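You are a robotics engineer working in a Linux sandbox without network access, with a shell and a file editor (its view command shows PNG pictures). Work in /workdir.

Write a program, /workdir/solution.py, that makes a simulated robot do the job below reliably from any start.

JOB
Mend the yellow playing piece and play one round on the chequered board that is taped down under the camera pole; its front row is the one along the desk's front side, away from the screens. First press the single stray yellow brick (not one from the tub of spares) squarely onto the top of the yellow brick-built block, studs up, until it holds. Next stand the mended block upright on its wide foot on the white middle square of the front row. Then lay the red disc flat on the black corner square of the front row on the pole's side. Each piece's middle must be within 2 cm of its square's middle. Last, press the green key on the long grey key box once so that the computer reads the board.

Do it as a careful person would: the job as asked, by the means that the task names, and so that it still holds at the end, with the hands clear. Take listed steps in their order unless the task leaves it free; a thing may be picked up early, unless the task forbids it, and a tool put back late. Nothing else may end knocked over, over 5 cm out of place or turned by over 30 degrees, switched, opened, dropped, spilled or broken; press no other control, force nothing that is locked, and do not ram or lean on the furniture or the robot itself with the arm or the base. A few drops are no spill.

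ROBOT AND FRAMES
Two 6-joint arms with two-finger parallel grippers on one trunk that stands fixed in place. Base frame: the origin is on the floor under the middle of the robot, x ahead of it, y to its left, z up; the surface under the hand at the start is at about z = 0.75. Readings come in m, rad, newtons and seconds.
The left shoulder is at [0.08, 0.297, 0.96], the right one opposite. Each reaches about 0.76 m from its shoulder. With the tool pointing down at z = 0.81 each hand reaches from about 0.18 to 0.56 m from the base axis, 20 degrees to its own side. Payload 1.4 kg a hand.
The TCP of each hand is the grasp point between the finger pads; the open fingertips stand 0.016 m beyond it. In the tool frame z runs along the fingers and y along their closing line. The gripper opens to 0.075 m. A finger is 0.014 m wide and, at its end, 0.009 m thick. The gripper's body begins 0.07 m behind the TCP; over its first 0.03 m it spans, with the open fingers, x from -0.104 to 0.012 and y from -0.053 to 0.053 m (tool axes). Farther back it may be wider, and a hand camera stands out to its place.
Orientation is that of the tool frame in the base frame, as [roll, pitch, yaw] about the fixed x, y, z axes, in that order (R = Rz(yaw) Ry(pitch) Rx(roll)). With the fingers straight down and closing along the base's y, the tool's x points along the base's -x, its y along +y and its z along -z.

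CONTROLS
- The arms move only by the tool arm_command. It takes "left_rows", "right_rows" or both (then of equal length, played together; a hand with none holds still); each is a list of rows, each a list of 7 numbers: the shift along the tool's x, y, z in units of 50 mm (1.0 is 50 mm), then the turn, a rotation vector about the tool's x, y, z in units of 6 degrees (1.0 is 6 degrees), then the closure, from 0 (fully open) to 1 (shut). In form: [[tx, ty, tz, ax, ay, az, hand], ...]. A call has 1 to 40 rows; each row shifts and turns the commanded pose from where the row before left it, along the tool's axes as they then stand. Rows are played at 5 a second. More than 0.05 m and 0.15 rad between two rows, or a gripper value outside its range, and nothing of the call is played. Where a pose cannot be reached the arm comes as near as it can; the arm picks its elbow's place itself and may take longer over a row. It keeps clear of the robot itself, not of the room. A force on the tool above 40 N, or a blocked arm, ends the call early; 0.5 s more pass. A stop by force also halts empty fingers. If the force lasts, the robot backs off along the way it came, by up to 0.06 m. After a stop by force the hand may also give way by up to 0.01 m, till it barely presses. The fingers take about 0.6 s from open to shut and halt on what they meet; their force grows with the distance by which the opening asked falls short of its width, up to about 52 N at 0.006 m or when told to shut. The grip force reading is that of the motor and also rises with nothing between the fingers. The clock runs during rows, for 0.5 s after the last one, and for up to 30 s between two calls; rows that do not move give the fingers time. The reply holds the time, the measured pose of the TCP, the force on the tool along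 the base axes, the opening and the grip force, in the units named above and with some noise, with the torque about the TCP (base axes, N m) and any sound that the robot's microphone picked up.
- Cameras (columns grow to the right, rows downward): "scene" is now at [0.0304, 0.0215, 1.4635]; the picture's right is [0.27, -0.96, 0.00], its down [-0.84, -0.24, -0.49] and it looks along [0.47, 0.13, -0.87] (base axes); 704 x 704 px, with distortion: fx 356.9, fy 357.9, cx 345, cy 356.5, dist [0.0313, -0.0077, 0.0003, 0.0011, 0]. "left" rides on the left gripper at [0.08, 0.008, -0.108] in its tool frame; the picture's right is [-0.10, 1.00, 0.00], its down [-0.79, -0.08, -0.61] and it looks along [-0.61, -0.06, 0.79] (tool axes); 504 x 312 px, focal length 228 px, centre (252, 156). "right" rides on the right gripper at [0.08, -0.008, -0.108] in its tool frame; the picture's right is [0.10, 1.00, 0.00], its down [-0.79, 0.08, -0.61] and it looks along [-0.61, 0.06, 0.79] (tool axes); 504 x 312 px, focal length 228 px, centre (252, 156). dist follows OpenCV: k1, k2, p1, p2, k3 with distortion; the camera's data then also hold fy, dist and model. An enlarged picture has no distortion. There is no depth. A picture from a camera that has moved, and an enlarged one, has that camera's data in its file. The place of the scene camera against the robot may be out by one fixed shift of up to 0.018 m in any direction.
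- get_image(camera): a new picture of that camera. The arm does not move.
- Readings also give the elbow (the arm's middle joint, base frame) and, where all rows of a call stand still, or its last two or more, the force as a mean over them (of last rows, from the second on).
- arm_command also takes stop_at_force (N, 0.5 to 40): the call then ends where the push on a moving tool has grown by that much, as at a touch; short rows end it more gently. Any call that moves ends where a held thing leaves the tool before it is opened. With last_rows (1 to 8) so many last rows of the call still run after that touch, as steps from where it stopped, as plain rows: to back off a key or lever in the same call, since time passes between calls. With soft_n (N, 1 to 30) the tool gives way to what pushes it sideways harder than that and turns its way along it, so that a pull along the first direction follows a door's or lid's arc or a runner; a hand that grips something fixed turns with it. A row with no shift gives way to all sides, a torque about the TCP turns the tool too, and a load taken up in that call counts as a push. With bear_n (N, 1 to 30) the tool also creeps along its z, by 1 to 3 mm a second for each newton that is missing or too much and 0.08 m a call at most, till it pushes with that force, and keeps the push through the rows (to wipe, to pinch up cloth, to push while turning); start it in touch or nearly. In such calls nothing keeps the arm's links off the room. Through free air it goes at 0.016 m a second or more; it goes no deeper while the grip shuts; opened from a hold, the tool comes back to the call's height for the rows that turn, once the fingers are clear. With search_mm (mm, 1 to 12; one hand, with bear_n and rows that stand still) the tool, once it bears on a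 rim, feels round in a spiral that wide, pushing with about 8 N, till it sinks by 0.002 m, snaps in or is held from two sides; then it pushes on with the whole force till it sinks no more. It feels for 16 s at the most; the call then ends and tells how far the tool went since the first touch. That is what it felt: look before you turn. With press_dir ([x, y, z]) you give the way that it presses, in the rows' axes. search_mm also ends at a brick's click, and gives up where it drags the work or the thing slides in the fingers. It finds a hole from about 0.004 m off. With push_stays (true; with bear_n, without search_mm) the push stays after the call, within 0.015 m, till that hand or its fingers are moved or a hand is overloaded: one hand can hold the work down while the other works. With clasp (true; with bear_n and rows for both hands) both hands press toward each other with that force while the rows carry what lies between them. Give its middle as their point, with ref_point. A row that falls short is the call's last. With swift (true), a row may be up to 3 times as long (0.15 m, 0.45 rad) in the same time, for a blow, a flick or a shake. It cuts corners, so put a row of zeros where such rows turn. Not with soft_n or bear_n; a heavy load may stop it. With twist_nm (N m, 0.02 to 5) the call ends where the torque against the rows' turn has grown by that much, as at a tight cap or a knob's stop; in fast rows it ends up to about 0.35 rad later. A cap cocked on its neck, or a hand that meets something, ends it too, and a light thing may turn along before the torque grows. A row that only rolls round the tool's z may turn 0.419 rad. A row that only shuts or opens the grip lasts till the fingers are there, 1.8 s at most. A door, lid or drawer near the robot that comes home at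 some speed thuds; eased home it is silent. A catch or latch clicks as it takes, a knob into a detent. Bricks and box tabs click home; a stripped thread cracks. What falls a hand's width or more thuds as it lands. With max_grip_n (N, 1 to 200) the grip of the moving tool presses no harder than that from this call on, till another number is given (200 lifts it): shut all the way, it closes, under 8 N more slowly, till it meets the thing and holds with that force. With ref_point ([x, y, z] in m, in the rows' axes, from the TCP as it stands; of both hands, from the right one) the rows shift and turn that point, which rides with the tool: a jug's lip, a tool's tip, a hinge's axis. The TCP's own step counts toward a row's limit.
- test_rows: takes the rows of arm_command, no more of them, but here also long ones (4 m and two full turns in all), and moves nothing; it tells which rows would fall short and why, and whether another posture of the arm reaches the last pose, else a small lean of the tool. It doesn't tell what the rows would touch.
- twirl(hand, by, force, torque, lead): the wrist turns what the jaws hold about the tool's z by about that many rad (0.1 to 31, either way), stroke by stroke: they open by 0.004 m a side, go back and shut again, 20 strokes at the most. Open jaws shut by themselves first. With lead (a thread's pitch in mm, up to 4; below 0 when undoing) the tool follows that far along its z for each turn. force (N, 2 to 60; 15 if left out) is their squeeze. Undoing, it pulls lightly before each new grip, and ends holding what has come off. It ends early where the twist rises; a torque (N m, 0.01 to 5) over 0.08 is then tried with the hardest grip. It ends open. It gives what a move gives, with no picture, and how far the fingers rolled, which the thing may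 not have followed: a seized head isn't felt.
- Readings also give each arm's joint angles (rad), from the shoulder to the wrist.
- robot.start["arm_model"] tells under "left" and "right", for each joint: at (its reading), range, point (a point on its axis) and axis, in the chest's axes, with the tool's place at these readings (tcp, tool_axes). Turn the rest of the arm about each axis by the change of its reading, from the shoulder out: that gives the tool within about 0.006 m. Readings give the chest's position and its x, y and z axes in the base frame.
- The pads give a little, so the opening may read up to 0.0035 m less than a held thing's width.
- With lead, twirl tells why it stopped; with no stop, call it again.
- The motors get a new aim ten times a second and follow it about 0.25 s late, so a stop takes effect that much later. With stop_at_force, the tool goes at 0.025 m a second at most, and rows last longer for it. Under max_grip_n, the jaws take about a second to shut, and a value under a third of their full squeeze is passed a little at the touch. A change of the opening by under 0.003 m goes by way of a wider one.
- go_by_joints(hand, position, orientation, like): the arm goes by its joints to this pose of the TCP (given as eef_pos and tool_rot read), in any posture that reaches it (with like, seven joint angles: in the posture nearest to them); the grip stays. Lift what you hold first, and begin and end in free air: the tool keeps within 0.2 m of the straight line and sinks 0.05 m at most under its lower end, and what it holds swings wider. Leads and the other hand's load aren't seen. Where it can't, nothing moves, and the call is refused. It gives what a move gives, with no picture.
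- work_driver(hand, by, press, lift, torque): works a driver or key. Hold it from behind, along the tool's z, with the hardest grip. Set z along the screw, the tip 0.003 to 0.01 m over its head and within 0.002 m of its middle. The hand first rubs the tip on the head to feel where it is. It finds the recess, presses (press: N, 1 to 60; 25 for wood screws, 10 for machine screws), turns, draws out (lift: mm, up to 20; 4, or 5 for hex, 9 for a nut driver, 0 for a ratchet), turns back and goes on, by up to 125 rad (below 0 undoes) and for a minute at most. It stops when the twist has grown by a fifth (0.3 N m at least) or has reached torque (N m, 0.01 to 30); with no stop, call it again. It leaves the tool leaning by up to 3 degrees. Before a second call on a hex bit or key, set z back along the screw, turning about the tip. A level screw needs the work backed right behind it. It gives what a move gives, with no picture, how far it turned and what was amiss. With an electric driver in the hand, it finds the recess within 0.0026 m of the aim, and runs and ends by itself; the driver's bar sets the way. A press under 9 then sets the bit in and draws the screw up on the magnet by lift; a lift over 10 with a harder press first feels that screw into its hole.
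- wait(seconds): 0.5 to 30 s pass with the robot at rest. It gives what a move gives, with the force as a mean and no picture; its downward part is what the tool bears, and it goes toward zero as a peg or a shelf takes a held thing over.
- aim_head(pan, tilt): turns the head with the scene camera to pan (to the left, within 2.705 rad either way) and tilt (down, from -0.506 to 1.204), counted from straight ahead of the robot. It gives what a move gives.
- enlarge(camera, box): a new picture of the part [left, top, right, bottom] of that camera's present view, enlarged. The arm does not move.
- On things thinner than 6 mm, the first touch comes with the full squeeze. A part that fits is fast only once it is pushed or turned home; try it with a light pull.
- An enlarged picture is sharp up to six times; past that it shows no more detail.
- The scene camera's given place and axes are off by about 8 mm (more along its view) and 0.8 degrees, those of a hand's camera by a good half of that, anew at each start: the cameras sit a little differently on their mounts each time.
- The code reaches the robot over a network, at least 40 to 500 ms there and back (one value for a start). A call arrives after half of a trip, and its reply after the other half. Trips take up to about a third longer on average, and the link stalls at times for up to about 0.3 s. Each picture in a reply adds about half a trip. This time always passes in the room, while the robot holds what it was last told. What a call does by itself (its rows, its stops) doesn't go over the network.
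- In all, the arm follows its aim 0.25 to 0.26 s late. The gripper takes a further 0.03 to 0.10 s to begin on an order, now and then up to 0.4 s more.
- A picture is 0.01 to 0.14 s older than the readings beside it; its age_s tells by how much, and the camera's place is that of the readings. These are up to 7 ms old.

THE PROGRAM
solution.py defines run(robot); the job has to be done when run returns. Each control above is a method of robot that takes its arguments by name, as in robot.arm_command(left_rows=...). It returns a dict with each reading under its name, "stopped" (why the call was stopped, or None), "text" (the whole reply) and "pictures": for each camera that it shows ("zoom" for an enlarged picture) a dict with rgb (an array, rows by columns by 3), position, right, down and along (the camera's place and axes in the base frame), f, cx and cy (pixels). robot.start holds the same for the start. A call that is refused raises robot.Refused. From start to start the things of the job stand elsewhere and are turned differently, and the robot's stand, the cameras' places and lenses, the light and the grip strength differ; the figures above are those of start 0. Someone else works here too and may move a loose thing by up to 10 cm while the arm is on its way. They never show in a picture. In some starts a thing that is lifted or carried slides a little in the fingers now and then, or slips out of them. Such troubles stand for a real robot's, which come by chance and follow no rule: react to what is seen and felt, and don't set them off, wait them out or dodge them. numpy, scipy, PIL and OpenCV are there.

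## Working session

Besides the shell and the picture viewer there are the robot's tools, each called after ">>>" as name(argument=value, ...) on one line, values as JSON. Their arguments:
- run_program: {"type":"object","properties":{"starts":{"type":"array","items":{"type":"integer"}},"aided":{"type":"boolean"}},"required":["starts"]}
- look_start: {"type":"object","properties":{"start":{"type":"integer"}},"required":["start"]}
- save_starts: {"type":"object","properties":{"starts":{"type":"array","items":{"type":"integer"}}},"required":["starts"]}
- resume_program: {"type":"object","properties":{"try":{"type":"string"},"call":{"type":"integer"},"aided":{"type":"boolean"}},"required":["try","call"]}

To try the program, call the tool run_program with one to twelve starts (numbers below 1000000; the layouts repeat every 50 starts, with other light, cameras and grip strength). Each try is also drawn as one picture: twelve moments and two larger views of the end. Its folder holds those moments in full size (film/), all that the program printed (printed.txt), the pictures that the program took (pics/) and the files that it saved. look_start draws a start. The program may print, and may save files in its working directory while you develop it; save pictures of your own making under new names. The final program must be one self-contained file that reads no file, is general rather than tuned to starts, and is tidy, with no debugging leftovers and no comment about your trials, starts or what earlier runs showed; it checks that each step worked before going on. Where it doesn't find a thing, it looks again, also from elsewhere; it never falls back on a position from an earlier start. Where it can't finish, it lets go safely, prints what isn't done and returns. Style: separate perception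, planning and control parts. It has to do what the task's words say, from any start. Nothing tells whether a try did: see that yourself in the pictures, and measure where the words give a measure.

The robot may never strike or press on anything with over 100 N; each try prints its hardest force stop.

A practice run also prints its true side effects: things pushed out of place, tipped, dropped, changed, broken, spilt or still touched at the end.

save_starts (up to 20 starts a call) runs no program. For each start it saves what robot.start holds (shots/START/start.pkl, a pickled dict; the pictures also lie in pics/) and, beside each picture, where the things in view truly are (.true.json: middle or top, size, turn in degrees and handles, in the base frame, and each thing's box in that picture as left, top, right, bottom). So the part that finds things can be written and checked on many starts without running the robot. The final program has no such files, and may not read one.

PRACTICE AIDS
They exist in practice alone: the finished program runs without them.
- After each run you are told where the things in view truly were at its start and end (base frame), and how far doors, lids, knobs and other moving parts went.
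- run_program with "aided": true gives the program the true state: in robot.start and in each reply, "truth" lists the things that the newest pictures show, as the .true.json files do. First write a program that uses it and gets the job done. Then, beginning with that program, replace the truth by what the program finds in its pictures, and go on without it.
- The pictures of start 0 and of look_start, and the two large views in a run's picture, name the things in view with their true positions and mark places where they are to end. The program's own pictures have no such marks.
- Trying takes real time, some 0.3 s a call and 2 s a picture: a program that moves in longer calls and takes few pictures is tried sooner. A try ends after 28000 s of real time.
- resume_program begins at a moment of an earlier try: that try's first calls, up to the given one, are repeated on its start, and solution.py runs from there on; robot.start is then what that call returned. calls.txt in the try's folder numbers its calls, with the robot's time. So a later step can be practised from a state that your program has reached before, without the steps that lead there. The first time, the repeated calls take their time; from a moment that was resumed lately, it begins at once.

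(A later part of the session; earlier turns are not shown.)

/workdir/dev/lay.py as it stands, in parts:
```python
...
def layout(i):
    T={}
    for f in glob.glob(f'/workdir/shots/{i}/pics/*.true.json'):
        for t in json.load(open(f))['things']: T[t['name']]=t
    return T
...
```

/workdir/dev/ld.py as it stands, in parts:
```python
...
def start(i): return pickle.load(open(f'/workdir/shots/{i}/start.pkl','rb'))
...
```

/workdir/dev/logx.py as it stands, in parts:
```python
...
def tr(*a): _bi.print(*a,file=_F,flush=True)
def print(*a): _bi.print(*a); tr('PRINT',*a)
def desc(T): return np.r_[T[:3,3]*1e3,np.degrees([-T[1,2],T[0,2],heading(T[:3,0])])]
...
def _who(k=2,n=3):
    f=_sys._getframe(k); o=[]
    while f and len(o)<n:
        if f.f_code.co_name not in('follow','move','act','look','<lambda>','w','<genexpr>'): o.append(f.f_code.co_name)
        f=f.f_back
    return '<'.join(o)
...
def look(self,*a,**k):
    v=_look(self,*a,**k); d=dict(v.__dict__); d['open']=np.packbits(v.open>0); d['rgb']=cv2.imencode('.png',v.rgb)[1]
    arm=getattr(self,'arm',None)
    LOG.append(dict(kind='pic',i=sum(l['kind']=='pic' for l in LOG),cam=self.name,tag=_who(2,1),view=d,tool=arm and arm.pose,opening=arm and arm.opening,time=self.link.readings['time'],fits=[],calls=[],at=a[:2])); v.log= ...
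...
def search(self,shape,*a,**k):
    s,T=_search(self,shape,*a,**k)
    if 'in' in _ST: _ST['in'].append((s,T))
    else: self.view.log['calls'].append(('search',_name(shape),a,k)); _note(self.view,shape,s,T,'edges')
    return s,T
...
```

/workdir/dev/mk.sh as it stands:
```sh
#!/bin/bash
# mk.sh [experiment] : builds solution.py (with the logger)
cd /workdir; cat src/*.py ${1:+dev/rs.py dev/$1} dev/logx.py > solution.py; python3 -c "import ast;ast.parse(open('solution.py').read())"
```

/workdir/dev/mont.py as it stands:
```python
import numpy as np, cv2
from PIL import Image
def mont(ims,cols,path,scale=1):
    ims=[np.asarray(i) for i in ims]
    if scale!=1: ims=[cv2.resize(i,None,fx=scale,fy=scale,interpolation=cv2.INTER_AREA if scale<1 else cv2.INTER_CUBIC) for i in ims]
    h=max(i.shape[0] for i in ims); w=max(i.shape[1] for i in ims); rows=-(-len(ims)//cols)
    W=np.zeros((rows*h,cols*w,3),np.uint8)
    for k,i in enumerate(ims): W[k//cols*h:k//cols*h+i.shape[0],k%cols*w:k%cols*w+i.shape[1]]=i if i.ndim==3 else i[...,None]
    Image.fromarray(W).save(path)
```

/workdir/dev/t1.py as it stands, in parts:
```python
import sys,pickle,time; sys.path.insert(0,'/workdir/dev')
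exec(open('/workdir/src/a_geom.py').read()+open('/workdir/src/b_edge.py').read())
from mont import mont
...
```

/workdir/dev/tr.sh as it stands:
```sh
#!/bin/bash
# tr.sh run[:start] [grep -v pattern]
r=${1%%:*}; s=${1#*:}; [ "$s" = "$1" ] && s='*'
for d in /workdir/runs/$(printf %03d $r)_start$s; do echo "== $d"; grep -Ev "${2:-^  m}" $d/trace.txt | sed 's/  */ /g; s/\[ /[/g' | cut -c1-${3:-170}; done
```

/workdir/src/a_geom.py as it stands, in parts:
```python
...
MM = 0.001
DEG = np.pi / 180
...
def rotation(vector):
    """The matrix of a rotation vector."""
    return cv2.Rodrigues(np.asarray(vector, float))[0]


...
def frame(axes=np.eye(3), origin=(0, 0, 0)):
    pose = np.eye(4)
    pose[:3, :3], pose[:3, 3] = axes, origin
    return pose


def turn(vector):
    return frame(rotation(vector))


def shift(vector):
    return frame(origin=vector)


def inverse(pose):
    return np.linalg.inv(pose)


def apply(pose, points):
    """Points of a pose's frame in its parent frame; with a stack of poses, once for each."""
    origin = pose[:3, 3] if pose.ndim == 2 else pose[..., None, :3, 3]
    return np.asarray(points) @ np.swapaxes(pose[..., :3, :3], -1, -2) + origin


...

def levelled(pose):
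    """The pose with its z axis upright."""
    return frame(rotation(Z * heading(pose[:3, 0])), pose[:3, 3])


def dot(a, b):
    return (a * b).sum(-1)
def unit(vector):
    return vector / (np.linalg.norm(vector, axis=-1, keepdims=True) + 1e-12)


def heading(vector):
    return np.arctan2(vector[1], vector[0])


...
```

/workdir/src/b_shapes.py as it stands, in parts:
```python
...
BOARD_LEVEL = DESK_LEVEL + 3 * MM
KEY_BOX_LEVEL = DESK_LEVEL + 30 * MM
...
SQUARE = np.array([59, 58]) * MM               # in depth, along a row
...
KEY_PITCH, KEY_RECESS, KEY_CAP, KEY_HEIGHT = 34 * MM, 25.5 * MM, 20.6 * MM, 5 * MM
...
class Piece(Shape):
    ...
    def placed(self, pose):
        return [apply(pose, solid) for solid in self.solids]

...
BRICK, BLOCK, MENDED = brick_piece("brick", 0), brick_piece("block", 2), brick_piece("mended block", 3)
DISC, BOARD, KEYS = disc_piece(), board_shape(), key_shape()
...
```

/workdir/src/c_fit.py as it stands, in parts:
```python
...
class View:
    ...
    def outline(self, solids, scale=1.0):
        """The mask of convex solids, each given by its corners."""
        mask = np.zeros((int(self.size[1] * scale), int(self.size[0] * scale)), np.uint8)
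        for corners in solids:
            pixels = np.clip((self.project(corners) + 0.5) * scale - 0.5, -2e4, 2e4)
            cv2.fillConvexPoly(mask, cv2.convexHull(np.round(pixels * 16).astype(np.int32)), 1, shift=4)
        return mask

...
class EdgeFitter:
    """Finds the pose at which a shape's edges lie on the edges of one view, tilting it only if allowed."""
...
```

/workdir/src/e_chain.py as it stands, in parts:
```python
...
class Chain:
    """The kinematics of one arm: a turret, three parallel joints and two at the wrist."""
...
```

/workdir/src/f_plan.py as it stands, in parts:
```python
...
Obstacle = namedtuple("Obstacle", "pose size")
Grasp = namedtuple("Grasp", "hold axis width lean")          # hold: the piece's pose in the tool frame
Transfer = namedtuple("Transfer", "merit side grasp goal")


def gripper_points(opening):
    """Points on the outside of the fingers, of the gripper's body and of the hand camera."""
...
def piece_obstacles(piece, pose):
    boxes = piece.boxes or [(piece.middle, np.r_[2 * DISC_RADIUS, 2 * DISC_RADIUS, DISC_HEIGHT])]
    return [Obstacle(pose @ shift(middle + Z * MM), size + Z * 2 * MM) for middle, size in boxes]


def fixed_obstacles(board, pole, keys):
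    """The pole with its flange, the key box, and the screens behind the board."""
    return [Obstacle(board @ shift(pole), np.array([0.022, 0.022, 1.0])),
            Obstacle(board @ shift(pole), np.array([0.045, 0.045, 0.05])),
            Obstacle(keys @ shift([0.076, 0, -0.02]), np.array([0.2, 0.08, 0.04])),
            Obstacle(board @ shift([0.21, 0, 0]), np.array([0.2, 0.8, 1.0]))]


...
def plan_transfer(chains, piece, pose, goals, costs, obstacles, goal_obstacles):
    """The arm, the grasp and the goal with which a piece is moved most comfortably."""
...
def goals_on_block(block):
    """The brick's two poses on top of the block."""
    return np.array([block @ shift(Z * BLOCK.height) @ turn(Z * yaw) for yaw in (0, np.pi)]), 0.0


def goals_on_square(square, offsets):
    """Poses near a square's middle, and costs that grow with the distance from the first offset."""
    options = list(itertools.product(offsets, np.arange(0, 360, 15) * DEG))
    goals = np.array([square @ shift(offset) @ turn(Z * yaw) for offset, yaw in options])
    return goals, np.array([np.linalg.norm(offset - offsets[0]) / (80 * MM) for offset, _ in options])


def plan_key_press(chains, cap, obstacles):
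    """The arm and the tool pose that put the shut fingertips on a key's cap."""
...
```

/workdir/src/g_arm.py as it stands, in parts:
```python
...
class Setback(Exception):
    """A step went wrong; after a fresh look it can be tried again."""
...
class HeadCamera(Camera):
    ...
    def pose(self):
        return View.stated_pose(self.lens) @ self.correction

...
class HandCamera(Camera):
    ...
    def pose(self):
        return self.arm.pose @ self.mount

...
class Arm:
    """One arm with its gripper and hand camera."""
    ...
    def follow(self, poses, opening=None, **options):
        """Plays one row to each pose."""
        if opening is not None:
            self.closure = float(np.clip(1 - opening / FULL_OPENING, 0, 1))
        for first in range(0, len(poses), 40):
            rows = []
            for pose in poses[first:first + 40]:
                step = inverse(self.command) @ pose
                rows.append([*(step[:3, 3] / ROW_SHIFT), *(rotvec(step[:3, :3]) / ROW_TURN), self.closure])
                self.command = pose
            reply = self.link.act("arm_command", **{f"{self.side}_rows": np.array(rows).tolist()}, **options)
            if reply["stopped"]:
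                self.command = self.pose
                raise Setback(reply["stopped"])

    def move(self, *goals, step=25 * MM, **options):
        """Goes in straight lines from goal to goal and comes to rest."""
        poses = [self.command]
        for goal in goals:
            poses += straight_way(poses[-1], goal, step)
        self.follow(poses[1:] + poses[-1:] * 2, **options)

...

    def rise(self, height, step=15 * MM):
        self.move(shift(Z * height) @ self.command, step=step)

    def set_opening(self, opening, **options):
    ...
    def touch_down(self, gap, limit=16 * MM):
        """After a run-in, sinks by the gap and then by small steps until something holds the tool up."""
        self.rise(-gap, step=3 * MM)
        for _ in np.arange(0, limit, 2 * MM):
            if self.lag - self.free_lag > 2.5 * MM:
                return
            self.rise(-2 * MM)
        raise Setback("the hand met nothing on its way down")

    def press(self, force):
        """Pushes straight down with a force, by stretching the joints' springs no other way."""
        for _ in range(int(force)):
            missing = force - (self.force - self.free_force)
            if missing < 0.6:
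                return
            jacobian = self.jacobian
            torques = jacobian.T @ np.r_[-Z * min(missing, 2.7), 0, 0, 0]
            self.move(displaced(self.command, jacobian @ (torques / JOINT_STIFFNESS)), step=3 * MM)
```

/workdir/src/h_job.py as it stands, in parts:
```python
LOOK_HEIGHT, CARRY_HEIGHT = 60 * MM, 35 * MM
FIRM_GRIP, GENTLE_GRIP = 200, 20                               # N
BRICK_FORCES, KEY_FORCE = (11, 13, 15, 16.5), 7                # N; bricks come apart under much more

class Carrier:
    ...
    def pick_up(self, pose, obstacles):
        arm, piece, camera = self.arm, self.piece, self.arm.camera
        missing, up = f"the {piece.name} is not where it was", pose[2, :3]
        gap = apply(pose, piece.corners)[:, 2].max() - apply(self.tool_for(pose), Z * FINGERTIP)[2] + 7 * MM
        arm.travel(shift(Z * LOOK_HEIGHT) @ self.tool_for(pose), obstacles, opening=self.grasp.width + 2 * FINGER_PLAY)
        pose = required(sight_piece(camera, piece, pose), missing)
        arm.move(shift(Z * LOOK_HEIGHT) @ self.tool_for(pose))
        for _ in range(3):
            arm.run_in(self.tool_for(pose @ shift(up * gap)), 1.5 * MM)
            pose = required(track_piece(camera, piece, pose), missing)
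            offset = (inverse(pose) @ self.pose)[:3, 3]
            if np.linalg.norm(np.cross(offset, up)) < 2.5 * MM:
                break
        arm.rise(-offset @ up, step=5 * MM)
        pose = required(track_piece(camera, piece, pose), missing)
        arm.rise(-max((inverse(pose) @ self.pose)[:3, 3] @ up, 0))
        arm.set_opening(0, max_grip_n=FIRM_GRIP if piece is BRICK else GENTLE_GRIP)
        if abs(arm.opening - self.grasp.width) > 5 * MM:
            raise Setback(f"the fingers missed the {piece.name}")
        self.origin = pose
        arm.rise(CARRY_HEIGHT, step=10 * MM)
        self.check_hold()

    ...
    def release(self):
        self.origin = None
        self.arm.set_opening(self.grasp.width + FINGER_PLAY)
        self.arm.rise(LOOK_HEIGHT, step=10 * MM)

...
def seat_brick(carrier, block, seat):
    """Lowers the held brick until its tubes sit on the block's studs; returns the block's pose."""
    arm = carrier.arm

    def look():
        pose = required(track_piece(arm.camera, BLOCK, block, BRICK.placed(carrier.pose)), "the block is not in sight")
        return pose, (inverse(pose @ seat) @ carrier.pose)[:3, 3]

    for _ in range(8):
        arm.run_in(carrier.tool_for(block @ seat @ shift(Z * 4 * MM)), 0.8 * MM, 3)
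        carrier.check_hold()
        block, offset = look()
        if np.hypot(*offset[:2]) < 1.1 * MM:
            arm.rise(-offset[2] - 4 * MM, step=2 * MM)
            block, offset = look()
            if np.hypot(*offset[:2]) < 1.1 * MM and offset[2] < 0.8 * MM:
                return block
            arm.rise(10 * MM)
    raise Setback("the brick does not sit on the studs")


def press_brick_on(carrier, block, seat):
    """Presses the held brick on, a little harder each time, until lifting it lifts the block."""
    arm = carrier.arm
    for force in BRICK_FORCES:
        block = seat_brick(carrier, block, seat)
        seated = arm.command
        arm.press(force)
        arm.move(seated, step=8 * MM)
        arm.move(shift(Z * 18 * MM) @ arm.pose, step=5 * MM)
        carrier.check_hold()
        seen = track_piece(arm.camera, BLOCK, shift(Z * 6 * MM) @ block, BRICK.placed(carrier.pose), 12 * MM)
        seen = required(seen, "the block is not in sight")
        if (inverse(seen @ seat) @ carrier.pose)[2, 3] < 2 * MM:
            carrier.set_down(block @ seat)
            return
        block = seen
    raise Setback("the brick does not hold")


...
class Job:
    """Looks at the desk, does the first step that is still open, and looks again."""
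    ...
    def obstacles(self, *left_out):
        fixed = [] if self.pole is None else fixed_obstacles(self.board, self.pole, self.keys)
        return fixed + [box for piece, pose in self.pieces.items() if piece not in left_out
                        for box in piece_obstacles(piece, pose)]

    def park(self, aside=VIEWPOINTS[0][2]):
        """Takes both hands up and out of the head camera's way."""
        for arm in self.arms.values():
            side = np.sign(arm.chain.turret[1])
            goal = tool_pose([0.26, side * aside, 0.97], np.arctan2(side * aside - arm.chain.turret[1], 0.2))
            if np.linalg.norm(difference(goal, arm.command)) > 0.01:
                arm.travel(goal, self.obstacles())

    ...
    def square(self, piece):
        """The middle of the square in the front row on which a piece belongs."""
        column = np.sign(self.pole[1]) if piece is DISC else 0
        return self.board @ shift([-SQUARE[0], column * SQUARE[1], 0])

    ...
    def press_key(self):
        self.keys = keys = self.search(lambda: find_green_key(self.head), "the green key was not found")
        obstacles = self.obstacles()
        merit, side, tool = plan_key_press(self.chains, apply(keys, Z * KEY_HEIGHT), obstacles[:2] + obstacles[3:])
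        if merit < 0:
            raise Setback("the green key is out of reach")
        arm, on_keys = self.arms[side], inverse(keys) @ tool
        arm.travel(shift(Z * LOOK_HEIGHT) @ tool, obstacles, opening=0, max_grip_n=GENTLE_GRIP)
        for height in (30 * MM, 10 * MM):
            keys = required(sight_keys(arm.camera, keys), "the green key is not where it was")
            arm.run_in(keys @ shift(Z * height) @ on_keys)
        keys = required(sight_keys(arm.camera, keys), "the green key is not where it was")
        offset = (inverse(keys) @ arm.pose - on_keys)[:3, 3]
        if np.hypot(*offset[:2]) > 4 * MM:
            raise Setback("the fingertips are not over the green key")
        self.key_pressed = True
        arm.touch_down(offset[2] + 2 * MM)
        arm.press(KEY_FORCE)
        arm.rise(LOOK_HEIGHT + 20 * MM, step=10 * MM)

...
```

```bash
cd /workdir; python3 - <<'E'
import re
def sub(f,a,b):
    s=open(f).read(); assert s.count(a)==1,(f,a,s.count(a)); open(f,'w').write(s.replace(a,b))
sub('src/f_plan.py','''Transfer = namedtuple("Transfer", "merit side grasp goal")
''','''Transfer = namedtuple("Transfer", "merit side grasp goal")

ROBOT_FOOT = Obstacle(shift([0, 0, 0.75]), np.array([0.33, 1.0, 0.28]))      # the arms keep out of this box
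''')
sub('src/h_job.py','''        return fixed + [box for piece, pose in self.pieces.items() if piece not in left_out
                        for box in piece_obstacles(piece, pose)]''','''        loose = [box for piece, pose in self.pieces.items() if piece not in left_out
                 for box in piece_obstacles(piece, pose)]
        return [ROBOT_FOOT, *fixed, *loose]''')
sub('src/f_plan.py','''def fixed_obstacles(board, pole, keys):
    """The pole with its flange, the key box, and the screens behind the board."""
    return [Obstacle(board @ shift(pole), np.array([0.022, 0.022, 1.0])),
            Obstacle(board @ shift(pole), np.array([0.045, 0.045, 0.05])),
            Obstacle(keys @ shift([0.076, 0, -0.02]), np.array([0.2, 0.08, 0.04])),
            Obstacle(board @ shift([0.21, 0, 0]), np.array([0.2, 0.8, 1.0]))]
''','''def board_obstacles(board, pole):
    """The pole with its flange, and the screens behind the board."""
    return [Obstacle(board @ shift(pole), np.array([0.022, 0.022, 1.0])),
            Obstacle(board @ shift(pole), np.array([0.045, 0.045, 0.05])),
            Obstacle(board @ shift([0.21, 0, 0]), np.array([0.2, 0.8, 1.0]))]


def key_box_obstacle(keys):
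    return Obstacle(keys @ shift([0.076, 0, -0.02]), np.array([0.2, 0.08, 0.04]))
''')
sub('src/h_job.py','''        fixed = [] if self.pole is None else fixed_obstacles(self.board, self.pole, self.keys)
''','''        fixed = [] if self.pole is None else board_obstacles(self.board, self.pole)
        if self.keys is not None and KEYS not in left_out:
            fixed.append(key_box_obstacle(self.keys))
''')
sub('src/h_job.py','''        obstacles = self.obstacles()
        merit, side, tool = plan_key_press(self.chains, apply(keys, Z * KEY_HEIGHT), obstacles[:2] + obstacles[3:])
''','''        merit, side, tool = plan_key_press(self.chains, apply(keys, Z * KEY_HEIGHT), self.obstacles(KEYS))
''')
sub('src/h_job.py','@ tool, obstacles, opening=0,','@ tool, self.obstacles(), opening=0,')
sub('src/g_arm.py','''            if reply["stopped"]:
                self.command = self.pose
                raise Setback(reply["stopped"])
''','''            if reply["stopped"] or "out of reach" in reply["text"]:
                self.command = self.pose
                raise Setback(reply["stopped"] or f"the {self.side} arm cannot go there")
''')
sub('src/g_arm.py','''    def rise(self, height, step=15 * MM):
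        self.move(shift(Z * height) @ self.command, step=step)
''','''    def rise(self, height, step=10 * MM):
        """Goes up from where the tool is, past the joints' friction."""
        self.move(shift(Z * (height + 5 * MM)) @ self.pose, step=step)

    def sink(self, depth, step=5 * MM):
        self.move(shift(-Z * depth) @ self.command, step=step)
''')
sub('src/g_arm.py','self.rise(-gap, step=3 * MM)','self.sink(gap, step=3 * MM)')
sub('src/g_arm.py','self.rise(-2 * MM)','self.sink(2 * MM)')
sub('src/h_job.py','arm.rise(-offset @ up, step=5 * MM)','arm.sink(offset @ up)')
sub('src/h_job.py','arm.rise(-max((inverse(pose) @ self.pose)[:3, 3] @ up, 0))','arm.sink(max((inverse(pose) @ self.pose)[:3, 3] @ up, 0))')
sub('src/h_job.py','arm.rise(CARRY_HEIGHT, step=10 * MM)','arm.rise(CARRY_HEIGHT)')
sub('src/h_job.py','self.arm.rise(LOOK_HEIGHT, step=10 * MM)','self.arm.rise(LOOK_HEIGHT)')
sub('src/h_job.py','arm.rise(-offset[2] - 4 * MM, step=2 * MM)','arm.sink(offset[2] + 4 * MM, step=2 * MM)')
sub('src/h_job.py','arm.move(shift(Z * 18 * MM) @ arm.pose, step=5 * MM)','arm.rise(13 * MM, step=5 * MM)')
sub('src/h_job.py','arm.rise(LOOK_HEIGHT + 20 * MM, step=10 * MM)','arm.rise(LOOK_HEIGHT + 20 * MM)')
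sub('src/h_job.py','''        for arm in self.arms.values():
            if arm.pose[2, 3] < DESK''','''        for arm in self.arms.values():
            if arm.pose[2, 3] < DESK''')
sub('src/h_job.py','BRICK_FORCES, KEY_FORCE = (11, 13, 15, 16.5), 7 ','BRICK_FORCES, KEY_FORCE = (13, 13, 14, 14, 15, 15), 7 ')
sub('src/g_arm.py','''            if missing < 0.6:
                return
''','''            if missing < 0.6 or "snap" in self.link.readings.get("heard", ""):
                return
''')
sub('src/a_geom.py','''def levelled(pose):
    """The pose with its z axis upright."""
    return frame(rotation(Z * heading(pose[:3, 0])), pose[:3, 3])


''','')
E
cat >> dev/logx.py <<'E'
_seat=seat_brick
def seat_brick(carrier,block,seat):
    b=_seat(carrier,block,seat); _ST['seat']=(carrier,b,seat); _rel('SEATED'); return b
def _rel(tag):
    carrier,b,seat=_ST['seat']; arm=carrier.arm; v=arm.camera.look(apply(b,Z*20*MM),0.06)
    s1,B=EdgeFitter(v).search(BRICK,[carrier.pose],2*MM)
    v.open=v.open*(1-cv2.dilate(v.outline(BRICK.placed(B)),np.ones((7,7),np.uint8)))
    s2,K=EdgeFitter(v).search(BLOCK,[b],3*MM); v.log['tag']=tag; v.log['seat']=seat
    R=inverse(K@seat)@B; los=(inverse(K@seat)[:3,:3]@unit(v.origin-B[:3,3]))
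    tr(tag,'w%.0f'%(carrier.grasp.width*1e3),'rel',desc(R),'flat',(R[:3,3]-los*R[2,3]/los[2])[:2]*1e3,'F%.1f/%.1f'%(arm.force,arm.free_force),'holdz %.1f'%(carrier.grasp.hold[2,3]*1e3),arm.link.readings.get('heard',''))
_press=Arm.press
def press(self,f):
    _press(self,f)
    if _who(1,2).endswith('press_brick_on'): _rel('LOADED')
Arm.press=press
E
sed -i 's/^def picture(self,\*a): .*/def picture(self,*a):\n    _ST["n"]=_ST.get("n",0)+1\n    r=self.robot.get_image(camera=a[0]) if len(a)<2 or a[1] is None else self.robot.enlarge(camera=a[0],box=[float(e) for e in a[1]])\n    if r.get("heard"): tr("HEARD in picture",r["heard"])\n    return r["pictures"][a[0] if len(a)<2 or a[1] is None else "zoom"]/' dev/logx.py
cat > dev/t5.py <<'E'
exec(open('/workdir/dev/ld.py').read())
print(open('/workdir/dev/lay.py').read()[:1500])
E
python3 dev/t5.py; dev/mk.sh
```

```text
import json,glob,numpy as np
def layout(i):
    T={}
    for f in glob.glob(f'/workdir/shots/{i}/pics/*.true.json'):
        for t in json.load(open(f))['things']: T[t['name']]=t
    return T
if __name__=='__main__':
  for i in range(40):
    T=layout(i); c=lambda n:np.array(T[n].get('centre',T[n].get('top')))[:2]*1e3 if n in T else np.array([np.nan]*2)
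    r=lambda p,s:np.hypot(p[0]-60,p[1]-300*s)
    b,k,d,q=c('top brick'),c('middle brick'),c('disc'),c('front centre square'); q2=c('front right square')
    print('%2d brick %3.0f %4.0f r%3.0f | block %3.0f %4.0f y%4.0f r%3.0f/%3.0f | disc %3.0f %4.0f r%3.0f/%3.0f | sq %3.0f %4.0f r%3.0f/%3.0f  r%3.0f/%3.0f | bk %3.0f kd %3.0f'%(i,*b,r(b,1),*k,T['middle brick']['yaw'],r(k,1),r(k,-1),*d,r(d,1),r(d,-1),*q,r(q,1),r(q,-1),r(q2,1),r(q2,-1),np.linalg.norm(b-k),np.linalg.norm(k-d)))
```

```bash
cd /workdir; cat > dev/t5.py <<'E'
exec(open('/workdir/dev/ld.py').read())
def scene(i):
    T=layout(i); c=lambda n:np.array(T[n].get('centre',T[n].get('top')),float); yaw=lambda n:turn(Z*T[n]['yaw']*DEG)
    at=lambda n,z:shift([*c(n)[:2],z])
    board=at('front centre square',BOARD_LEVEL)@yaw('front centre square')@turn(Z*np.pi/2)@shift(X*SQUARE[0])
    keys=at('read key',KEY_BOX_LEVEL)@yaw('front centre square') if 'read key' in T else board@shift([-0.039,-0.307,0.027])@turn(-Z*np.pi/2)
    return board,keys,{BRICK:at('top brick',.75)@yaw('top brick'),BLOCK:at('middle brick',.75)@yaw('middle brick'),DISC:at('disc',.75)}
if __name__=='__main__':
  for i in range(40):
    S=start(i); ch={s:Chain(S,s) for s in('left','right')}; board,keys,P=scene(i)
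    J=Job.__new__(Job); J.chains=ch; J.board=board; J.keys=keys; J.pole=np.array([0,-0.145,0]); J.pieces=P; J.failures=[]
    o='%2d'%i
    def show(t,p): 
        return ' | %s %.2f w%.0f l%2.0f y%4.0f'%(t.side[0],t.merit,t.grasp.width*1e3,t.grasp.lean/DEG,p[1,3]*1e3) if t else ' | NONE'
    t=plan_transfer(ch,BRICK,P[BRICK],*goals_on_block(P[BLOCK]),J.obstacles(BRICK),J.obstacles(BRICK,BLOCK)); o+=show(t,P[BRICK])
    P[MENDED]=P.pop(BLOCK); P.pop(BRICK)
    for piece in (MENDED,DISC):
        apart=-Y*(1 if piece is DISC else -1); offs=np.array([3 * apart, 3 * apart - 6 * X, 6 * apart]) * MM
        t=plan_transfer(ch,piece,P[piece],*goals_on_square(J.square(piece),offs),J.obstacles(piece),J.obstacles(piece)); o+=show(t,P[piece])
        if t: P[piece]=t.goal
    m,s,tool=plan_key_press(ch,apply(keys,Z*KEY_HEIGHT),J.obstacles(KEYS)); print(o,'| key %s %.2f'%(s[0],m),(keys[:2,3]*1e3).round())
E
python3 dev/t5.py
```

```text
 0 | l 1.19 w16 l 0 y 230 | l 1.19 w16 l 0 y 117 | l 1.18 w49 l 0 y  31 | key r 1.05 [ 499. -144.]
 1 | l 1.19 w16 l 0 y 230 | l 1.19 w16 l 0 y 158 | l 0.72 w49 l45 y -52 | key r 1.05 [ 499. -144.]
 2 | l 0.18 w32 l 0 y 180 | NONE | l 1.08 w49 l25 y-135 | key r 1.01 [ 549. -194.]
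 3 | l 1.18 w16 l 0 y 230 | l 1.12 w16 l 0 y 198 | l 1.07 w49 l30 y-208 | key r 1.01 [ 549. -144.]
 4 | l 1.19 w16 l 0 y 230 | l 1.08 w16 l25 y  -4 | l 1.03 w49 l40 y  -8 | key r 0.97 [ 599. -144.]
 5 | l 1.13 w32 l15 y 180 | l 1.07 w32 l30 y   4 | l 1.03 w49 l40 y -70 | key r 0.98 [ 599. -194.]
 6 | l 1.18 w16 l 0 y 130 | l 1.06 w32 l35 y  82 | r 1.04 w49 l40 y -30 | key r 0.99 [ 599. -244.]
 7 | l 1.18 w16 l 0 y 180 | l 1.17 w16 l 0 y 119 | l 0.44 w49 l45 y -46 | key r 1.06 [ 499. -194.]
 8 | l 1.18 w16 l 0 y 130 | l 1.09 w32 l25 y  35 | r 1.08 w49 l30 y -52 | key r 1.02 [ 549. -244.]
 9 | l 1.18 w16 l 0 y 130 | l 1.09 w16 l25 y -55 | r 1.07 w49 l30 y-302 | key r 1.02 [ 549. -244.]
10 | l 1.10 w16 l25 y 130 | l 1.06 w16 l30 y  31 | r 1.08 w49 l30 y-277 | key r 1.02 [ 549. -244.]
11 | l 1.10 w32 l20 y 184 | r 0.51 w16 l50 y 105 | r 1.01 w49 l40 y  76 | key r 1.08 [ 463. -243.]
12 | l 1.19 w16 l 0 y 130 | l 1.15 w32 l 0 y  13 | r 1.11 w49 l20 y-185 | key r 1.06 [ 499. -244.]
13 | r 1.05 w16 l35 y 130 | r 1.01 w16 l45 y 104 | l 0.72 w49 l45 y-104 | key r 1.02 [ 549. -244.]
14 | l 1.18 w16 l 0 y 180 | l 1.11 w32 l20 y 158 | l 1.09 w49 l25 y-103 | key r 1.01 [ 549. -194.]
15 | l 1.18 w16 l 0 y 180 | l 1.11 w16 l20 y 127 | l 1.06 w49 l30 y-155 | key r 1.01 [ 549. -194.]
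16 | l 1.11 w16 l20 y 230 | l 1.09 w16 l25 y  23 | l 1.09 w49 l20 y-100 | key r 1.01 [ 549. -144.]
17 | r 0.74 w16 l25 y 180 | l 1.05 w32 l35 y 126 | l 1.08 w49 l25 y-123 | key r 1.01 [ 549. -194.]
18 | l 1.19 w32 l 0 y 180 | l 1.08 w16 l30 y -41 | l 0.98 w49 l40 y-168 | key r 0.98 [ 599. -194.]
19 | l 1.16 w16 l 0 y 130 | l 1.02 w16 l20 y -44 | l 0.48 w49 l40 y-139 | key r 1.02 [ 549. -244.]
20 | l 1.16 w16 l 5 y 130 | l 1.14 w32 l 0 y -52 | r 1.10 w49 l20 y-218 | key r 1.06 [ 499. -244.]
21 | l 1.19 w16 l 0 y 180 | l 1.08 w16 l30 y  70 | l 0.99 w49 l40 y-169 | key r 0.98 [ 599. -194.]
22 | l 1.17 w32 l 0 y 180 | r 1.00 w32 l45 y  75 | l 1.09 w49 l25 y -11 | key r 1.01 [ 549. -194.]
23 | l 1.19 w16 l 0 y 180 | l 1.03 w16 l40 y 130 | l 0.70 w49 l40 y-139 | key r 0.94 [ 649. -194.]
24 | l 1.10 w32 l20 y 184 | l 0.37 w32 l50 y 239 | r 1.00 w49 l40 y -77 | key r 1.08 [ 463. -242.]
25 | l 1.19 w32 l 0 y 180 | l 1.07 w32 l30 y  71 | l 1.03 w49 l40 y -74 | key r 0.98 [ 599. -194.]
26 | l 1.16 w16 l 5 y 230 | l 1.09 w32 l25 y  31 | l 1.05 w49 l35 y-163 | key r 0.97 [ 599. -144.]
27 | l 0.12 w16 l 0 y 230 | l 1.15 w16 l 0 y 209 | l 1.18 w49 l 0 y -17 | key r 1.05 [ 499. -144.]
28 | l 1.18 w16 l 0 y 180 | l 1.11 w32 l20 y  23 | l 1.08 w49 l25 y-164 | key r 1.01 [ 549. -194.]
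29 | l 1.20 w32 l 0 y 230 | l 1.13 w16 l15 y  49 | l 1.10 w49 l20 y -55 | key r 1.01 [ 549. -144.]
30 | l 1.09 w16 l25 y 180 | r 1.02 w32 l45 y  27 | l 1.08 w49 l25 y -50 | key r 1.01 [ 549. -194.]
31 | l 1.19 w16 l 0 y 230 | l 1.09 w32 l25 y  75 | l 1.06 w49 l35 y  33 | key r 0.97 [ 599. -144.]
32 | l 1.10 w32 l20 y 184 | r 0.52 w32 l50 y 205 | r 1.01 w49 l40 y   1 | key r 1.08 [ 463. -243.]
33 | l 1.17 w16 l 0 y 230 | l 0.84 w16 l 0 y 193 | l 1.11 w49 l20 y -37 | key r 1.01 [ 549. -144.]
34 | l -0.40 w16 l50 y 230 | NONE | l 1.11 w49 l20 y -24 | key r 1.01 [ 549. -144.]
35 | l 1.16 w16 l 5 y 180 | l 1.11 w32 l20 y -28 | l 1.07 w49 l25 y-201 | key r 1.01 [ 549. -194.]
36 | l 1.19 w16 l 0 y 230 | l 1.19 w32 l 0 y 143 | l 1.10 w49 l20 y-168 | key r 1.05 [ 499. -144.]
37 | l 1.18 w16 l 0 y 180 | l 1.07 w32 l30 y -61 | l 1.03 w49 l40 y -11 | key r 0.98 [ 599. -194.]
38 | l 1.08 w16 l30 y 130 | l 1.04 w16 l40 y  -6 | r 1.03 w49 l40 y-265 | key r 0.99 [ 599. -244.]
39 | l 1.19 w16 l 0 y 180 | l 1.08 w16 l30 y  87 | l 0.99 w49 l40 y-151 | key r 0.98 [ 599. -194.]
```

>>> run_program(starts=[0,2,3,4])

```text
start 0: the program ran to its end; ended at 283 s after 208 calls; force stops 0; side effects: none; picture: runs/022_start0/film.png
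truly, at the start (base frame, m): middle brick middle [0.296, 0.117, 0.774], turned 129.0 degrees; block middle [0.302, 0.122, 0.755], turned 129.0 degrees; front centre square top [0.479, 0.163, 0.753], turned -90.0 degrees; disc middle [0.254, 0.031, 0.753], turned -83.0 degrees; front right square top [0.479, 0.105, 0.753], turned -90.0 degrees; read key middle [0.499, -0.144, 0.782], slid to -0.0 (shut 0.0, open 0.002); top brick middle [0.27, 0.23, 0.755], turned -90.0 degrees; lower brick middle [0.296, 0.117, 0.764], turned 129.0 degrees; foot brick middle [0.29, 0.112, 0.755], turned 129.0 degrees; hint key middle [0.499, -0.178, 0.781], slid to -0.0 (shut 0.0, open 0.002); new key middle [0.499, -0.212, 0.781], slid to -0.0 (shut 0.0, open 0.002); key box middle [0.495, -0.22, 0.765], turned -90.0 degrees; save key middle [0.499, -0.246, 0.781], slid to -0.0 (shut 0.0, open 0.002); level dial middle [0.497, -0.29, 0.788], turned to 0.0 degrees (shut 0.0, open 70.0); white wire middle [0.5, 0.5, 0.754]; camera shutter middle [0.523, 0.141, 1.225], slid to 0.022 (shut 0.0, open 0.022)
truly, at the end (base frame, m): middle brick middle [0.48, 0.166, 0.777], turned 165.0 degrees; block middle [0.482, 0.174, 0.758], turned 165.0 degrees; front centre square top [0.479, 0.163, 0.753], turned -90.0 degrees; disc middle [0.476, 0.105, 0.756], turned 74.0 degrees; front right square top [0.479, 0.105, 0.753], turned -90.0 degrees; read key middle [0.499, -0.144, 0.782], slid to -0.0 (shut 0.0, open 0.002); level dial middle [0.497, -0.29, 0.788], turned to 0.0 degrees (shut 0.0, open 70.0); save key middle [0.499, -0.246, 0.781], slid to -0.0 (shut 0.0, open 0.002); white wire middle [0.5, 0.5, 0.754]; new key middle [0.499, -0.212, 0.781], slid to -0.0 (shut 0.0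, open 0.002); piece tray middle [0.525, -0.435, 0.761], turned -90.0 degrees; key box middle [0.495, -0.22, 0.765], turned -90.0 degrees; top brick middle [0.48, 0.166, 0.787], turned -15.0 degrees; hint key middle [0.499, -0.178, 0.781], slid to -0.0 (shut 0.0, open 0.002); lower brick middle [0.48, 0.166, 0.768], turned 165.0 degrees; foot brick middle [0.478, 0.158, 0.758], turned 165.0 degrees
truly, parts that move: read key slides from 0 (shut) to 2 (open) mm: -0 at the start, -0 to 1.5 on the way, -0 at the end; hint key slides from 0 (shut) to 2 (open) mm: -0 at the start, -0 to -0 on the way, -0 at the end; new key slides from 0 (shut) to 2 (open) mm: -0 at the start, -0 to -0 on the way, -0 at the end; save key slides from 0 (shut) to 2 (open) mm: -0 at the start, -0 to -0 on the way, -0 at the end; level dial turns from 0 (shut) to 70 (open) degrees: 0 at the start, 0 to 0 on the way, 0 at the end; camera shutter slides from 0 (shut) to 22 (open) mm: 22 at the start, 22 to 22 on the way, 22 at the end
t91 press<press snap 
t268 press<press click 
All steps are done.

start 2: the program ran to its end; ended at 59 s after 40 calls; force stops 0; side effects: none; picture: runs/022_start2/film.png
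truly, at the start (base frame, m): middle brick middle [0.187, 0.055, 0.774], turned 100.0 degrees; block middle [0.195, 0.056, 0.755], turned 100.0 degrees; front centre square top [0.529, 0.113, 0.753], turned -90.0 degrees; disc middle [0.338, -0.135, 0.753], turned 99.0 degrees; front right square top [0.529, 0.055, 0.753], turned -90.0 degrees; read key middle [0.549, -0.194, 0.782], slid to -0.0 (shut 0.0, open 0.002); top brick middle [0.32, 0.18, 0.755], turned -90.0 degrees; hint key middle [0.549, -0.228, 0.781], slid to -0.0 (shut 0.0, open 0.002); new key middle [0.549, -0.262, 0.781], slid to -0.0 (shut 0.0, open 0.002); key box middle [0.545, -0.27, 0.765], turned -90.0 degrees; save key middle [0.549, -0.296, 0.781], slid to -0.0 (shut 0.0, open 0.002); level dial middle [0.547, -0.34, 0.788], turned to 0.0 degrees (shut 0.0, open 70.0); white wire middle [0.55, 0.451, 0.754]; camera shutter middle [0.573, 0.091, 1.225], slid to 0.022 (shut 0.0, open 0.022); red wire middle [0.589, 0.468, 0.754]; camera lead middle [0.709, -0.176, 1.079]
truly, at the end (base frame, m): middle brick middle [0.187, 0.055, 0.774], turned 100.0 degrees; block middle [0.195, 0.056, 0.755], turned 100.0 degrees; front centre square top [0.529, 0.113, 0.753], turned -90.0 degrees; disc middle [0.338, -0.135, 0.753], turned 99.0 degrees; front right square top [0.529, 0.055, 0.753], turned -90.0 degrees; read key middle [0.549, -0.194, 0.782], slid to -0.0 (shut 0.0, open 0.002); top brick middle [0.32, 0.18, 0.755], turned -90.0 degrees; lower brick middle [0.187, 0.055, 0.764], turned 100.0 degrees; foot brick middle [0.179, 0.054, 0.755], turned 100.0 degrees; new key middle [0.549, -0.262, 0.781], slid to -0.0 (shut 0.0, open 0.002); hint key middle [0.549, -0.228, 0.781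], slid to -0.0 (shut 0.0, open 0.002); save key middle [0.549, -0.296, 0.781], slid to -0.0 (shut 0.0, open 0.002); key box middle [0.545, -0.27, 0.765], turned -90.0 degrees; level dial middle [0.547, -0.34, 0.788], turned to 0.0 degrees (shut 0.0, open 70.0); white wire middle [0.55, 0.451, 0.754]; camera shutter middle [0.573, 0.091, 1.225], slid to 0.022 (shut 0.0, open 0.022)
truly, parts that move: read key slides from 0 (shut) to 2 (open) mm: -0 at the start, -0 to -0 on the way, -0 at the end; hint key slides from 0 (shut) to 2 (open) mm: -0 at the start, -0 to -0 on the way, -0 at the end; new key slides from 0 (shut) to 2 (open) mm: -0 at the start, -0 to -0 on the way, -0 at the end; save key slides from 0 (shut) to 2 (open) mm: -0 at the start, -0 to -0 on the way, -0 at the end; level dial turns from 0 (shut) to 70 (open) degrees: 0 at the start, 0 to 0 on the way, 0 at the end; camera shutter slides from 0 (shut) to 22 (open) mm: 22 at the start, 22 to 22 on the way, 22 at the end
Giving up: not all of the pieces were found
Not done: press the brick onto the block; stand the block on its square; lay the disc on its square; press the green key

start 3: the program ran to its end; ended at 807 s after 598 calls; force stops 1, the hardest at 40 N; side effects: none; picture: runs/022_start3/film.png
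truly, at the start (base frame, m): middle brick middle [0.264, 0.198, 0.774], turned -85.0 degrees; block middle [0.256, 0.197, 0.755], turned -85.0 degrees; front centre square top [0.529, 0.163, 0.753], turned -90.0 degrees; disc middle [0.29, -0.208, 0.753], turned -113.0 degrees; front right square top [0.529, 0.105, 0.753], turned -90.0 degrees; read key middle [0.549, -0.144, 0.782], slid to -0.0 (shut 0.0, open 0.002); lower brick middle [0.264, 0.198, 0.764], turned -85.0 degrees; top brick middle [0.32, 0.23, 0.755], turned -90.0 degrees; foot brick middle [0.272, 0.199, 0.755], turned -85.0 degrees; camera shutter middle [0.573, 0.141, 1.225], slid to 0.022 (shut 0.0, open 0.022); hint key middle [0.549, -0.178, 0.781], slid to -0.0 (shut 0.0, open 0.002); new key middle [0.549, -0.212, 0.781], slid to -0.0 (shut 0.0, open 0.002); key box middle [0.545, -0.22, 0.765], turned -90.0 degrees; save key middle [0.549, -0.246, 0.781], slid to -0.0 (shut 0.0, open 0.002); level dial middle [0.547, -0.29, 0.788], turned to 0.0 degrees (shut 0.0, open 70.0); white wire middle [0.55, 0.5, 0.754]
truly, at the end (base frame, m): middle brick middle [0.236, 0.244, 0.774], turned -79.0 degrees; block middle [0.228, 0.242, 0.755], turned -79.0 degrees; front centre square top [0.529, 0.163, 0.753], turned -90.0 degrees; disc middle [0.29, -0.208, 0.753], turned -113.0 degrees; front right square top [0.529, 0.105, 0.753], turned -90.0 degrees; read key middle [0.549, -0.144, 0.782], slid to -0.0 (shut 0.0, open 0.002); top brick middle [0.314, 0.239, 0.755], turned -90.0 degrees; foot brick middle [0.243, 0.245, 0.755], turned -79.0 degrees; lower brick middle [0.236, 0.244, 0.764], turned -79.0 degrees; level dial middle [0.547, -0.29, 0.788], turned to 0.0 degrees (shut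 0.0, open 70.0); save key middle [0.549, -0.246, 0.781], slid to -0.0 (shut 0.0, open 0.002); new key middle [0.549, -0.212, 0.781], slid to -0.0 (shut 0.0, open 0.002); key box middle [0.545, -0.22, 0.765], turned -90.0 degrees; piece tray middle [0.575, -0.435, 0.761], turned -90.0 degrees; hint key middle [0.549, -0.178, 0.781], slid to -0.0 (shut 0.0, open 0.002); blue data plug middle [0.669, 0.459, 0.758], turned -62.0 degrees
truly, parts that move: read key slides from 0 (shut) to 2 (open) mm: -0 at the start, -0 to -0 on the way, -0 at the end; camera shutter slides from 0 (shut) to 22 (open) mm: 22 at the start, 22 to 22 on the way, 22 at the end; hint key slides from 0 (shut) to 2 (open) mm: -0 at the start, -0 to -0 on the way, -0 at the end; new key slides from 0 (shut) to 2 (open) mm: -0 at the start, -0 to -0 on the way, -0 at the end; save key slides from 0 (shut) to 2 (open) mm: -0 at the start, -0 to -0 on the way, -0 at the end; level dial turns from 0 (shut) to 70 (open) degrees: 0 at the start, 0 to 0 on the way, 0 at the end
Could not press the brick onto the block: the brick does not sit on the studs
Could not press the brick onto the block: the brick does not sit on the studs
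Could not press the brick onto the block: the brick does not sit on the studs
Could not press the brick onto the block: the brick does not sit on the studs
Could not press the brick onto the block: the brick does not sit on the studs
t807 set_opening<release  stopped in row 2 (left hand): the force on the tool passed its limit at 40 N (th
Giving up: stopped in row 2 (left hand): the force on the tool passed its limit at 40 N (the readings are from after the stop); the commanded pose is now the measured one
Not done: press the brick onto the block; stand the block on its square; lay the disc on its square; press the green key

start 4: the program ran to its end; ended at 714 s after 451 calls; force stops 0; side effects: none; picture: runs/022_start4/film.png
truly, at the start (base frame, m): middle brick middle [0.322, -0.004, 0.774], turned 64.0 degrees; block middle [0.329, -0.008, 0.755], turned 64.0 degrees; front centre square top [0.579, 0.163, 0.753], turned -90.0 degrees; disc middle [0.386, -0.008, 0.753], turned 102.0 degrees; front right square top [0.579, 0.105, 0.753], turned -90.0 degrees; read key middle [0.599, -0.144, 0.782], slid to -0.0 (shut 0.0, open 0.002); lower brick middle [0.322, -0.004, 0.764], turned 64.0 degrees; top brick middle [0.37, 0.23, 0.755], turned -90.0 degrees; foot brick middle [0.315, -0.001, 0.755], turned 64.0 degrees; hint key middle [0.599, -0.178, 0.781], slid to -0.0 (shut 0.0, open 0.002); new key middle [0.599, -0.212, 0.781], slid to -0.0 (shut 0.0, open 0.002); key box middle [0.595, -0.22, 0.765], turned -90.0 degrees; save key middle [0.599, -0.246, 0.781], slid to -0.0 (shut 0.0, open 0.002); level dial middle [0.597, -0.29, 0.788], turned to 0.0 degrees (shut 0.0, open 70.0); camera shutter middle [0.623, 0.141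, 1.225], slid to 0.022 (shut 0.0, open 0.022)
truly, at the end (base frame, m): middle brick middle [0.577, 0.167, 0.777], turned 165.0 degrees; block middle [0.579, 0.175, 0.758], turned 165.0 degrees; front centre square top [0.579, 0.163, 0.753], turned -90.0 degrees; disc middle [0.578, 0.099, 0.756], turned 151.0 degrees; front right square top [0.579, 0.105, 0.753], turned -90.0 degrees; read key middle [0.599, -0.144, 0.782], slid to -0.0 (shut 0.0, open 0.002); level dial middle [0.597, -0.29, 0.788], turned to 0.0 degrees (shut 0.0, open 70.0); save key middle [0.599, -0.246, 0.781], slid to -0.0 (shut 0.0, open 0.002); new key middle [0.599, -0.212, 0.781], slid to -0.0 (shut 0.0, open 0.002); key box middle [0.595, -0.22, 0.765], turned -90.0 degrees; white wire middle [0.6, 0.5, 0.754]; piece tray middle [0.625, -0.435, 0.761], turned -90.0 degrees; top brick middle [0.577, 0.167, 0.787], turned -15.0 degrees; hint key middle [0.599, -0.178, 0.781], slid to -0.0 (shut 0.0, open 0.002); lower brick middle [0.577, 0.167, 0.768], turned 165.0 degrees; foot brick middle [0.575, 0.159, 0.758], turned 165.0 degrees
truly, parts that move: read key slides from 0 (shut) to 2 (open) mm: -0 at the start, -0 to 1.5 on the way, -0 at the end; hint key slides from 0 (shut) to 2 (open) mm: -0 at the start, -0 to -0 on the way, -0 at the end; new key slides from 0 (shut) to 2 (open) mm: -0 at the start, -0 to -0 on the way, -0 at the end; save key slides from 0 (shut) to 2 (open) mm: -0 at the start, -0 to -0 on the way, -0 at the end; level dial turns from 0 (shut) to 70 (open) degrees: 0 at the start, 0 to 0 on the way, 0 at the end; camera shutter slides from 0 (shut) to 22 (open) mm: 22 at the start, 22 to 22 on the way, 22 at the end; upright monitor power key slides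 from 0 (shut) to 2 (open) mm: -0 at the start, -0 to -0 on the way, -0 at the end; brighter key slides from 0 (shut) to 2 (open) mm: -0 at the start, -0 to -0 on the way, -0 at the end
Could not press the brick onto the block: the brick does not sit on the studs
t494 press<press snap 
t696 press<press click 
All steps are done.
```

```bash
cd /workdir; python3 dev/lay.py | awk '{ if ($8<260) print }' | cut -c1-80; dev/tr.sh 22:2 | tail -32 | cut -c1-120; grep -h "SEATED w\|LOADED w" runs/022_start*/trace.txt | sed 's/  */ /g'
```

```text
 2 brick 320  180 r286 | block 187   55 y 100 r276/377 | disc 338 -135 r516/323 
10 brick 320  130 r311 | block 248   31 y-116 r328/381 | disc 431 -277 r686/372 
13 brick 320  130 r311 | block 227  104 y -56 r257/437 | disc 219 -104 r434/252 
17 brick 320  180 r286 | block 236  126 y 166 r247/461 | disc 354 -123 r515/343 
19 brick 320  130 r311 | block 232  -44 y -89 r385/308 | disc 211 -139 r464/221 
22 brick 320  180 r286 | block 233   75 y-175 r284/413 | disc 357  -11 r430/414 
27 brick 270  230 r221 | block 233  209 y -74 r195/538 | disc 269  -17 r380/352 
30 brick 320  180 r286 | block 249   27 y  37 r332/378 | disc 424  -50 r505/442 
34 brick 320  230 r269 | block 181   87 y 115 r245/405 | disc 334  -24 r424/389 
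38 brick 370  130 r354 | block 238   -6 y  56 r354/344 | disc 315 -265 r620/257 
 p8 find_pieces e23 o0.63 up0.0 BRICK 0.73 [172.9 36.2 798.4 -56.5 -9.6 98. ]
 p8 find_pieces BLOCK NONE ['0.43', '0.40', '0.55', '0.66']
 p8 find_pieces MENDED NONE ['0.55', '0.40', '0.65', '0.37']
 p9 find_pieces e73 o0.96 up1.0 DISC 0.89 [319.6 -135. 759.4 -0. -0. 0. ]
find_pieces brick [307.9 176.4 750. -0. 0. 89.8]; disc [323.4 -136.8 750. -0. 0. 0. ]
 p11 find_pieces e120 o0.91 up1.0 BRICK 0.72 [309. 174.6 747.1 0. 0. 89.6]
 p11 find_pieces BLOCK NONE ['0.62', '0.34', '0.37', '0.43']
 p11 find_pieces MENDED NONE ['0.42', '0.50', '0.28', '0.30']
 p12 find_pieces BRICK NONE ['0.65', '0.63', '0.51', '0.62']
 p12 find_pieces BLOCK NONE ['0.35', '0.33', '0.48', '0.58']
 p12 find_pieces MENDED NONE ['0.48', '0.35', '0.31', '0.62']
 p13 find_pieces e74 o0.96 up1.0 DISC 0.89 [320.2 -137.2 756.5 0. -0. 0.2]
find_pieces brick [307.9 174. 750. -0. 0. 89.6]; disc [322.8 -138.8 750. -0. 0. 0.2]
 p15 find_pieces e127 o0.95 up1.0 BRICK 0.75 [312.3 181.6 740. 0. -0. 89.7]
 p15 find_pieces BLOCK NONE ['0.39', '0.28', '0.37', '0.27']
 p15 find_pieces MENDED NONE ['0.31', '0.28', '0.32', '0.28']
 p16 find_pieces BRICK NONE ['0.61', '0.62', '0.62', '0.44']
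 p16 find_pieces BLOCK NONE ['0.42', '0.35', '0.51', '0.59']
 p16 find_pieces MENDED NONE ['0.48', '0.33', '0.34', '0.31']
 p17 find_pieces e75 o0.94 up1.0 DISC 0.90 [320.9 -132.9 758.5 0. -0. -0.1]
find_pieces brick [308.4 178.5 750. -0. -0. 89.7]; disc [324.4 -133.9 750. -0. 0. -0.1]
 p19 find_pieces e121 o0.93 up1.0 BRICK 0.73 [310.3 176.7 746.9 0. -0. 89.6]
 p19 find_pieces BLOCK NONE ['0.41', '0.31', '0.52', '0.31']
 p19 find_pieces MENDED NONE ['0.32', '0.32', '0.41', '0.32']
 p20 find_pieces e45 o0.82 up-1.0 BRICK 0.65 [176. 52.1 786.5 -0. 0.2 99.4]
 p20 find_pieces BLOCK NONE ['0.41', '0.37', '0.33', '0.39']
 p20 find_pieces MENDED NONE ['0.48', '0.36', '0.35', '0.30']
 p21 find_pieces e74 o0.95 up1.0 DISC 0.90 [320.2 -136.3 761.2 0. -0. 0. ]
find_pieces brick [309. 175.9 750. -0. 0. 89.6]; disc [325.1 -138.5 750. -0. 0. 0. ]
PRINT Giving up: not all of the pieces were found
PRINT Not done: press the brick onto the block; stand the block on its square; lay the disc on its square; press the gre
cpu 28
SEATED w16 rel [-0.9 0. -0.2 -1.4 1.4 -0. ] flat [-0.8 0. ] F3.7/1.5 holdz 20.8 
LOADED w16 rel [ 0.9 0.3 -0.9 -2.6 -0.4 -0.3] flat [1.5 0.3] F14.0/1.5 holdz 20.8 
SEATED w16 rel [-0.3 0.1 -0. -1.9 -0.3 0.2] flat [-0.3 0.1] F4.2/1.5 holdz 20.7 
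LOADED w16 rel [-0.3 0. -0.9 -1.3 -0.2 -0. ] flat [ 0.2 -0. ] F13.5/1.5 holdz 20.7 snap
SEATED w16 rel [-0.7 -0.2 -0.2 0. -0. 1.3] flat [-0.6 -0.2] F3.2/1.3 holdz 21.6 
LOADED w16 rel [-0.9 -1.4 -2.5 -1.1 -0.6 1.9] flat [ 0.7 -1.5] F14.3/1.3 holdz 21.6 
SEATED w16 rel [-0.7 -0.1 0. -3. -0. 0.3] flat [-0.7 -0.1] F3.8/2.0 holdz 21.4 
LOADED w16 rel [-0.9 -0.9 -1.9 -1.2 -0.9 -0.8] flat [ 0.4 -1.1] F14.7/2.0 holdz 21.4 
SEATED w16 rel [-0.7 -0.1 0.1 -2.2 -0.1 -0.3] flat [-0.7 -0.1] F2.9/1.2 holdz 21.4 
LOADED w16 rel [-1.1 -1.5 -2.3 -0.8 -0.4 -0.7] flat [ 0.4 -1.6] F14.9/1.2 holdz 21.4 
SEATED w16 rel [-0.9 0.5 -0.4 -1.8 0.2 -0.1] flat [-0.7 0.5] F4.0/1.9 holdz 21.3 
LOADED w16 rel [-1.5 -0.1 -1.9 -2.6 -0.5 0.3] flat [-0.3 -0.2] F13.8/1.9 holdz 21.3 snap
```

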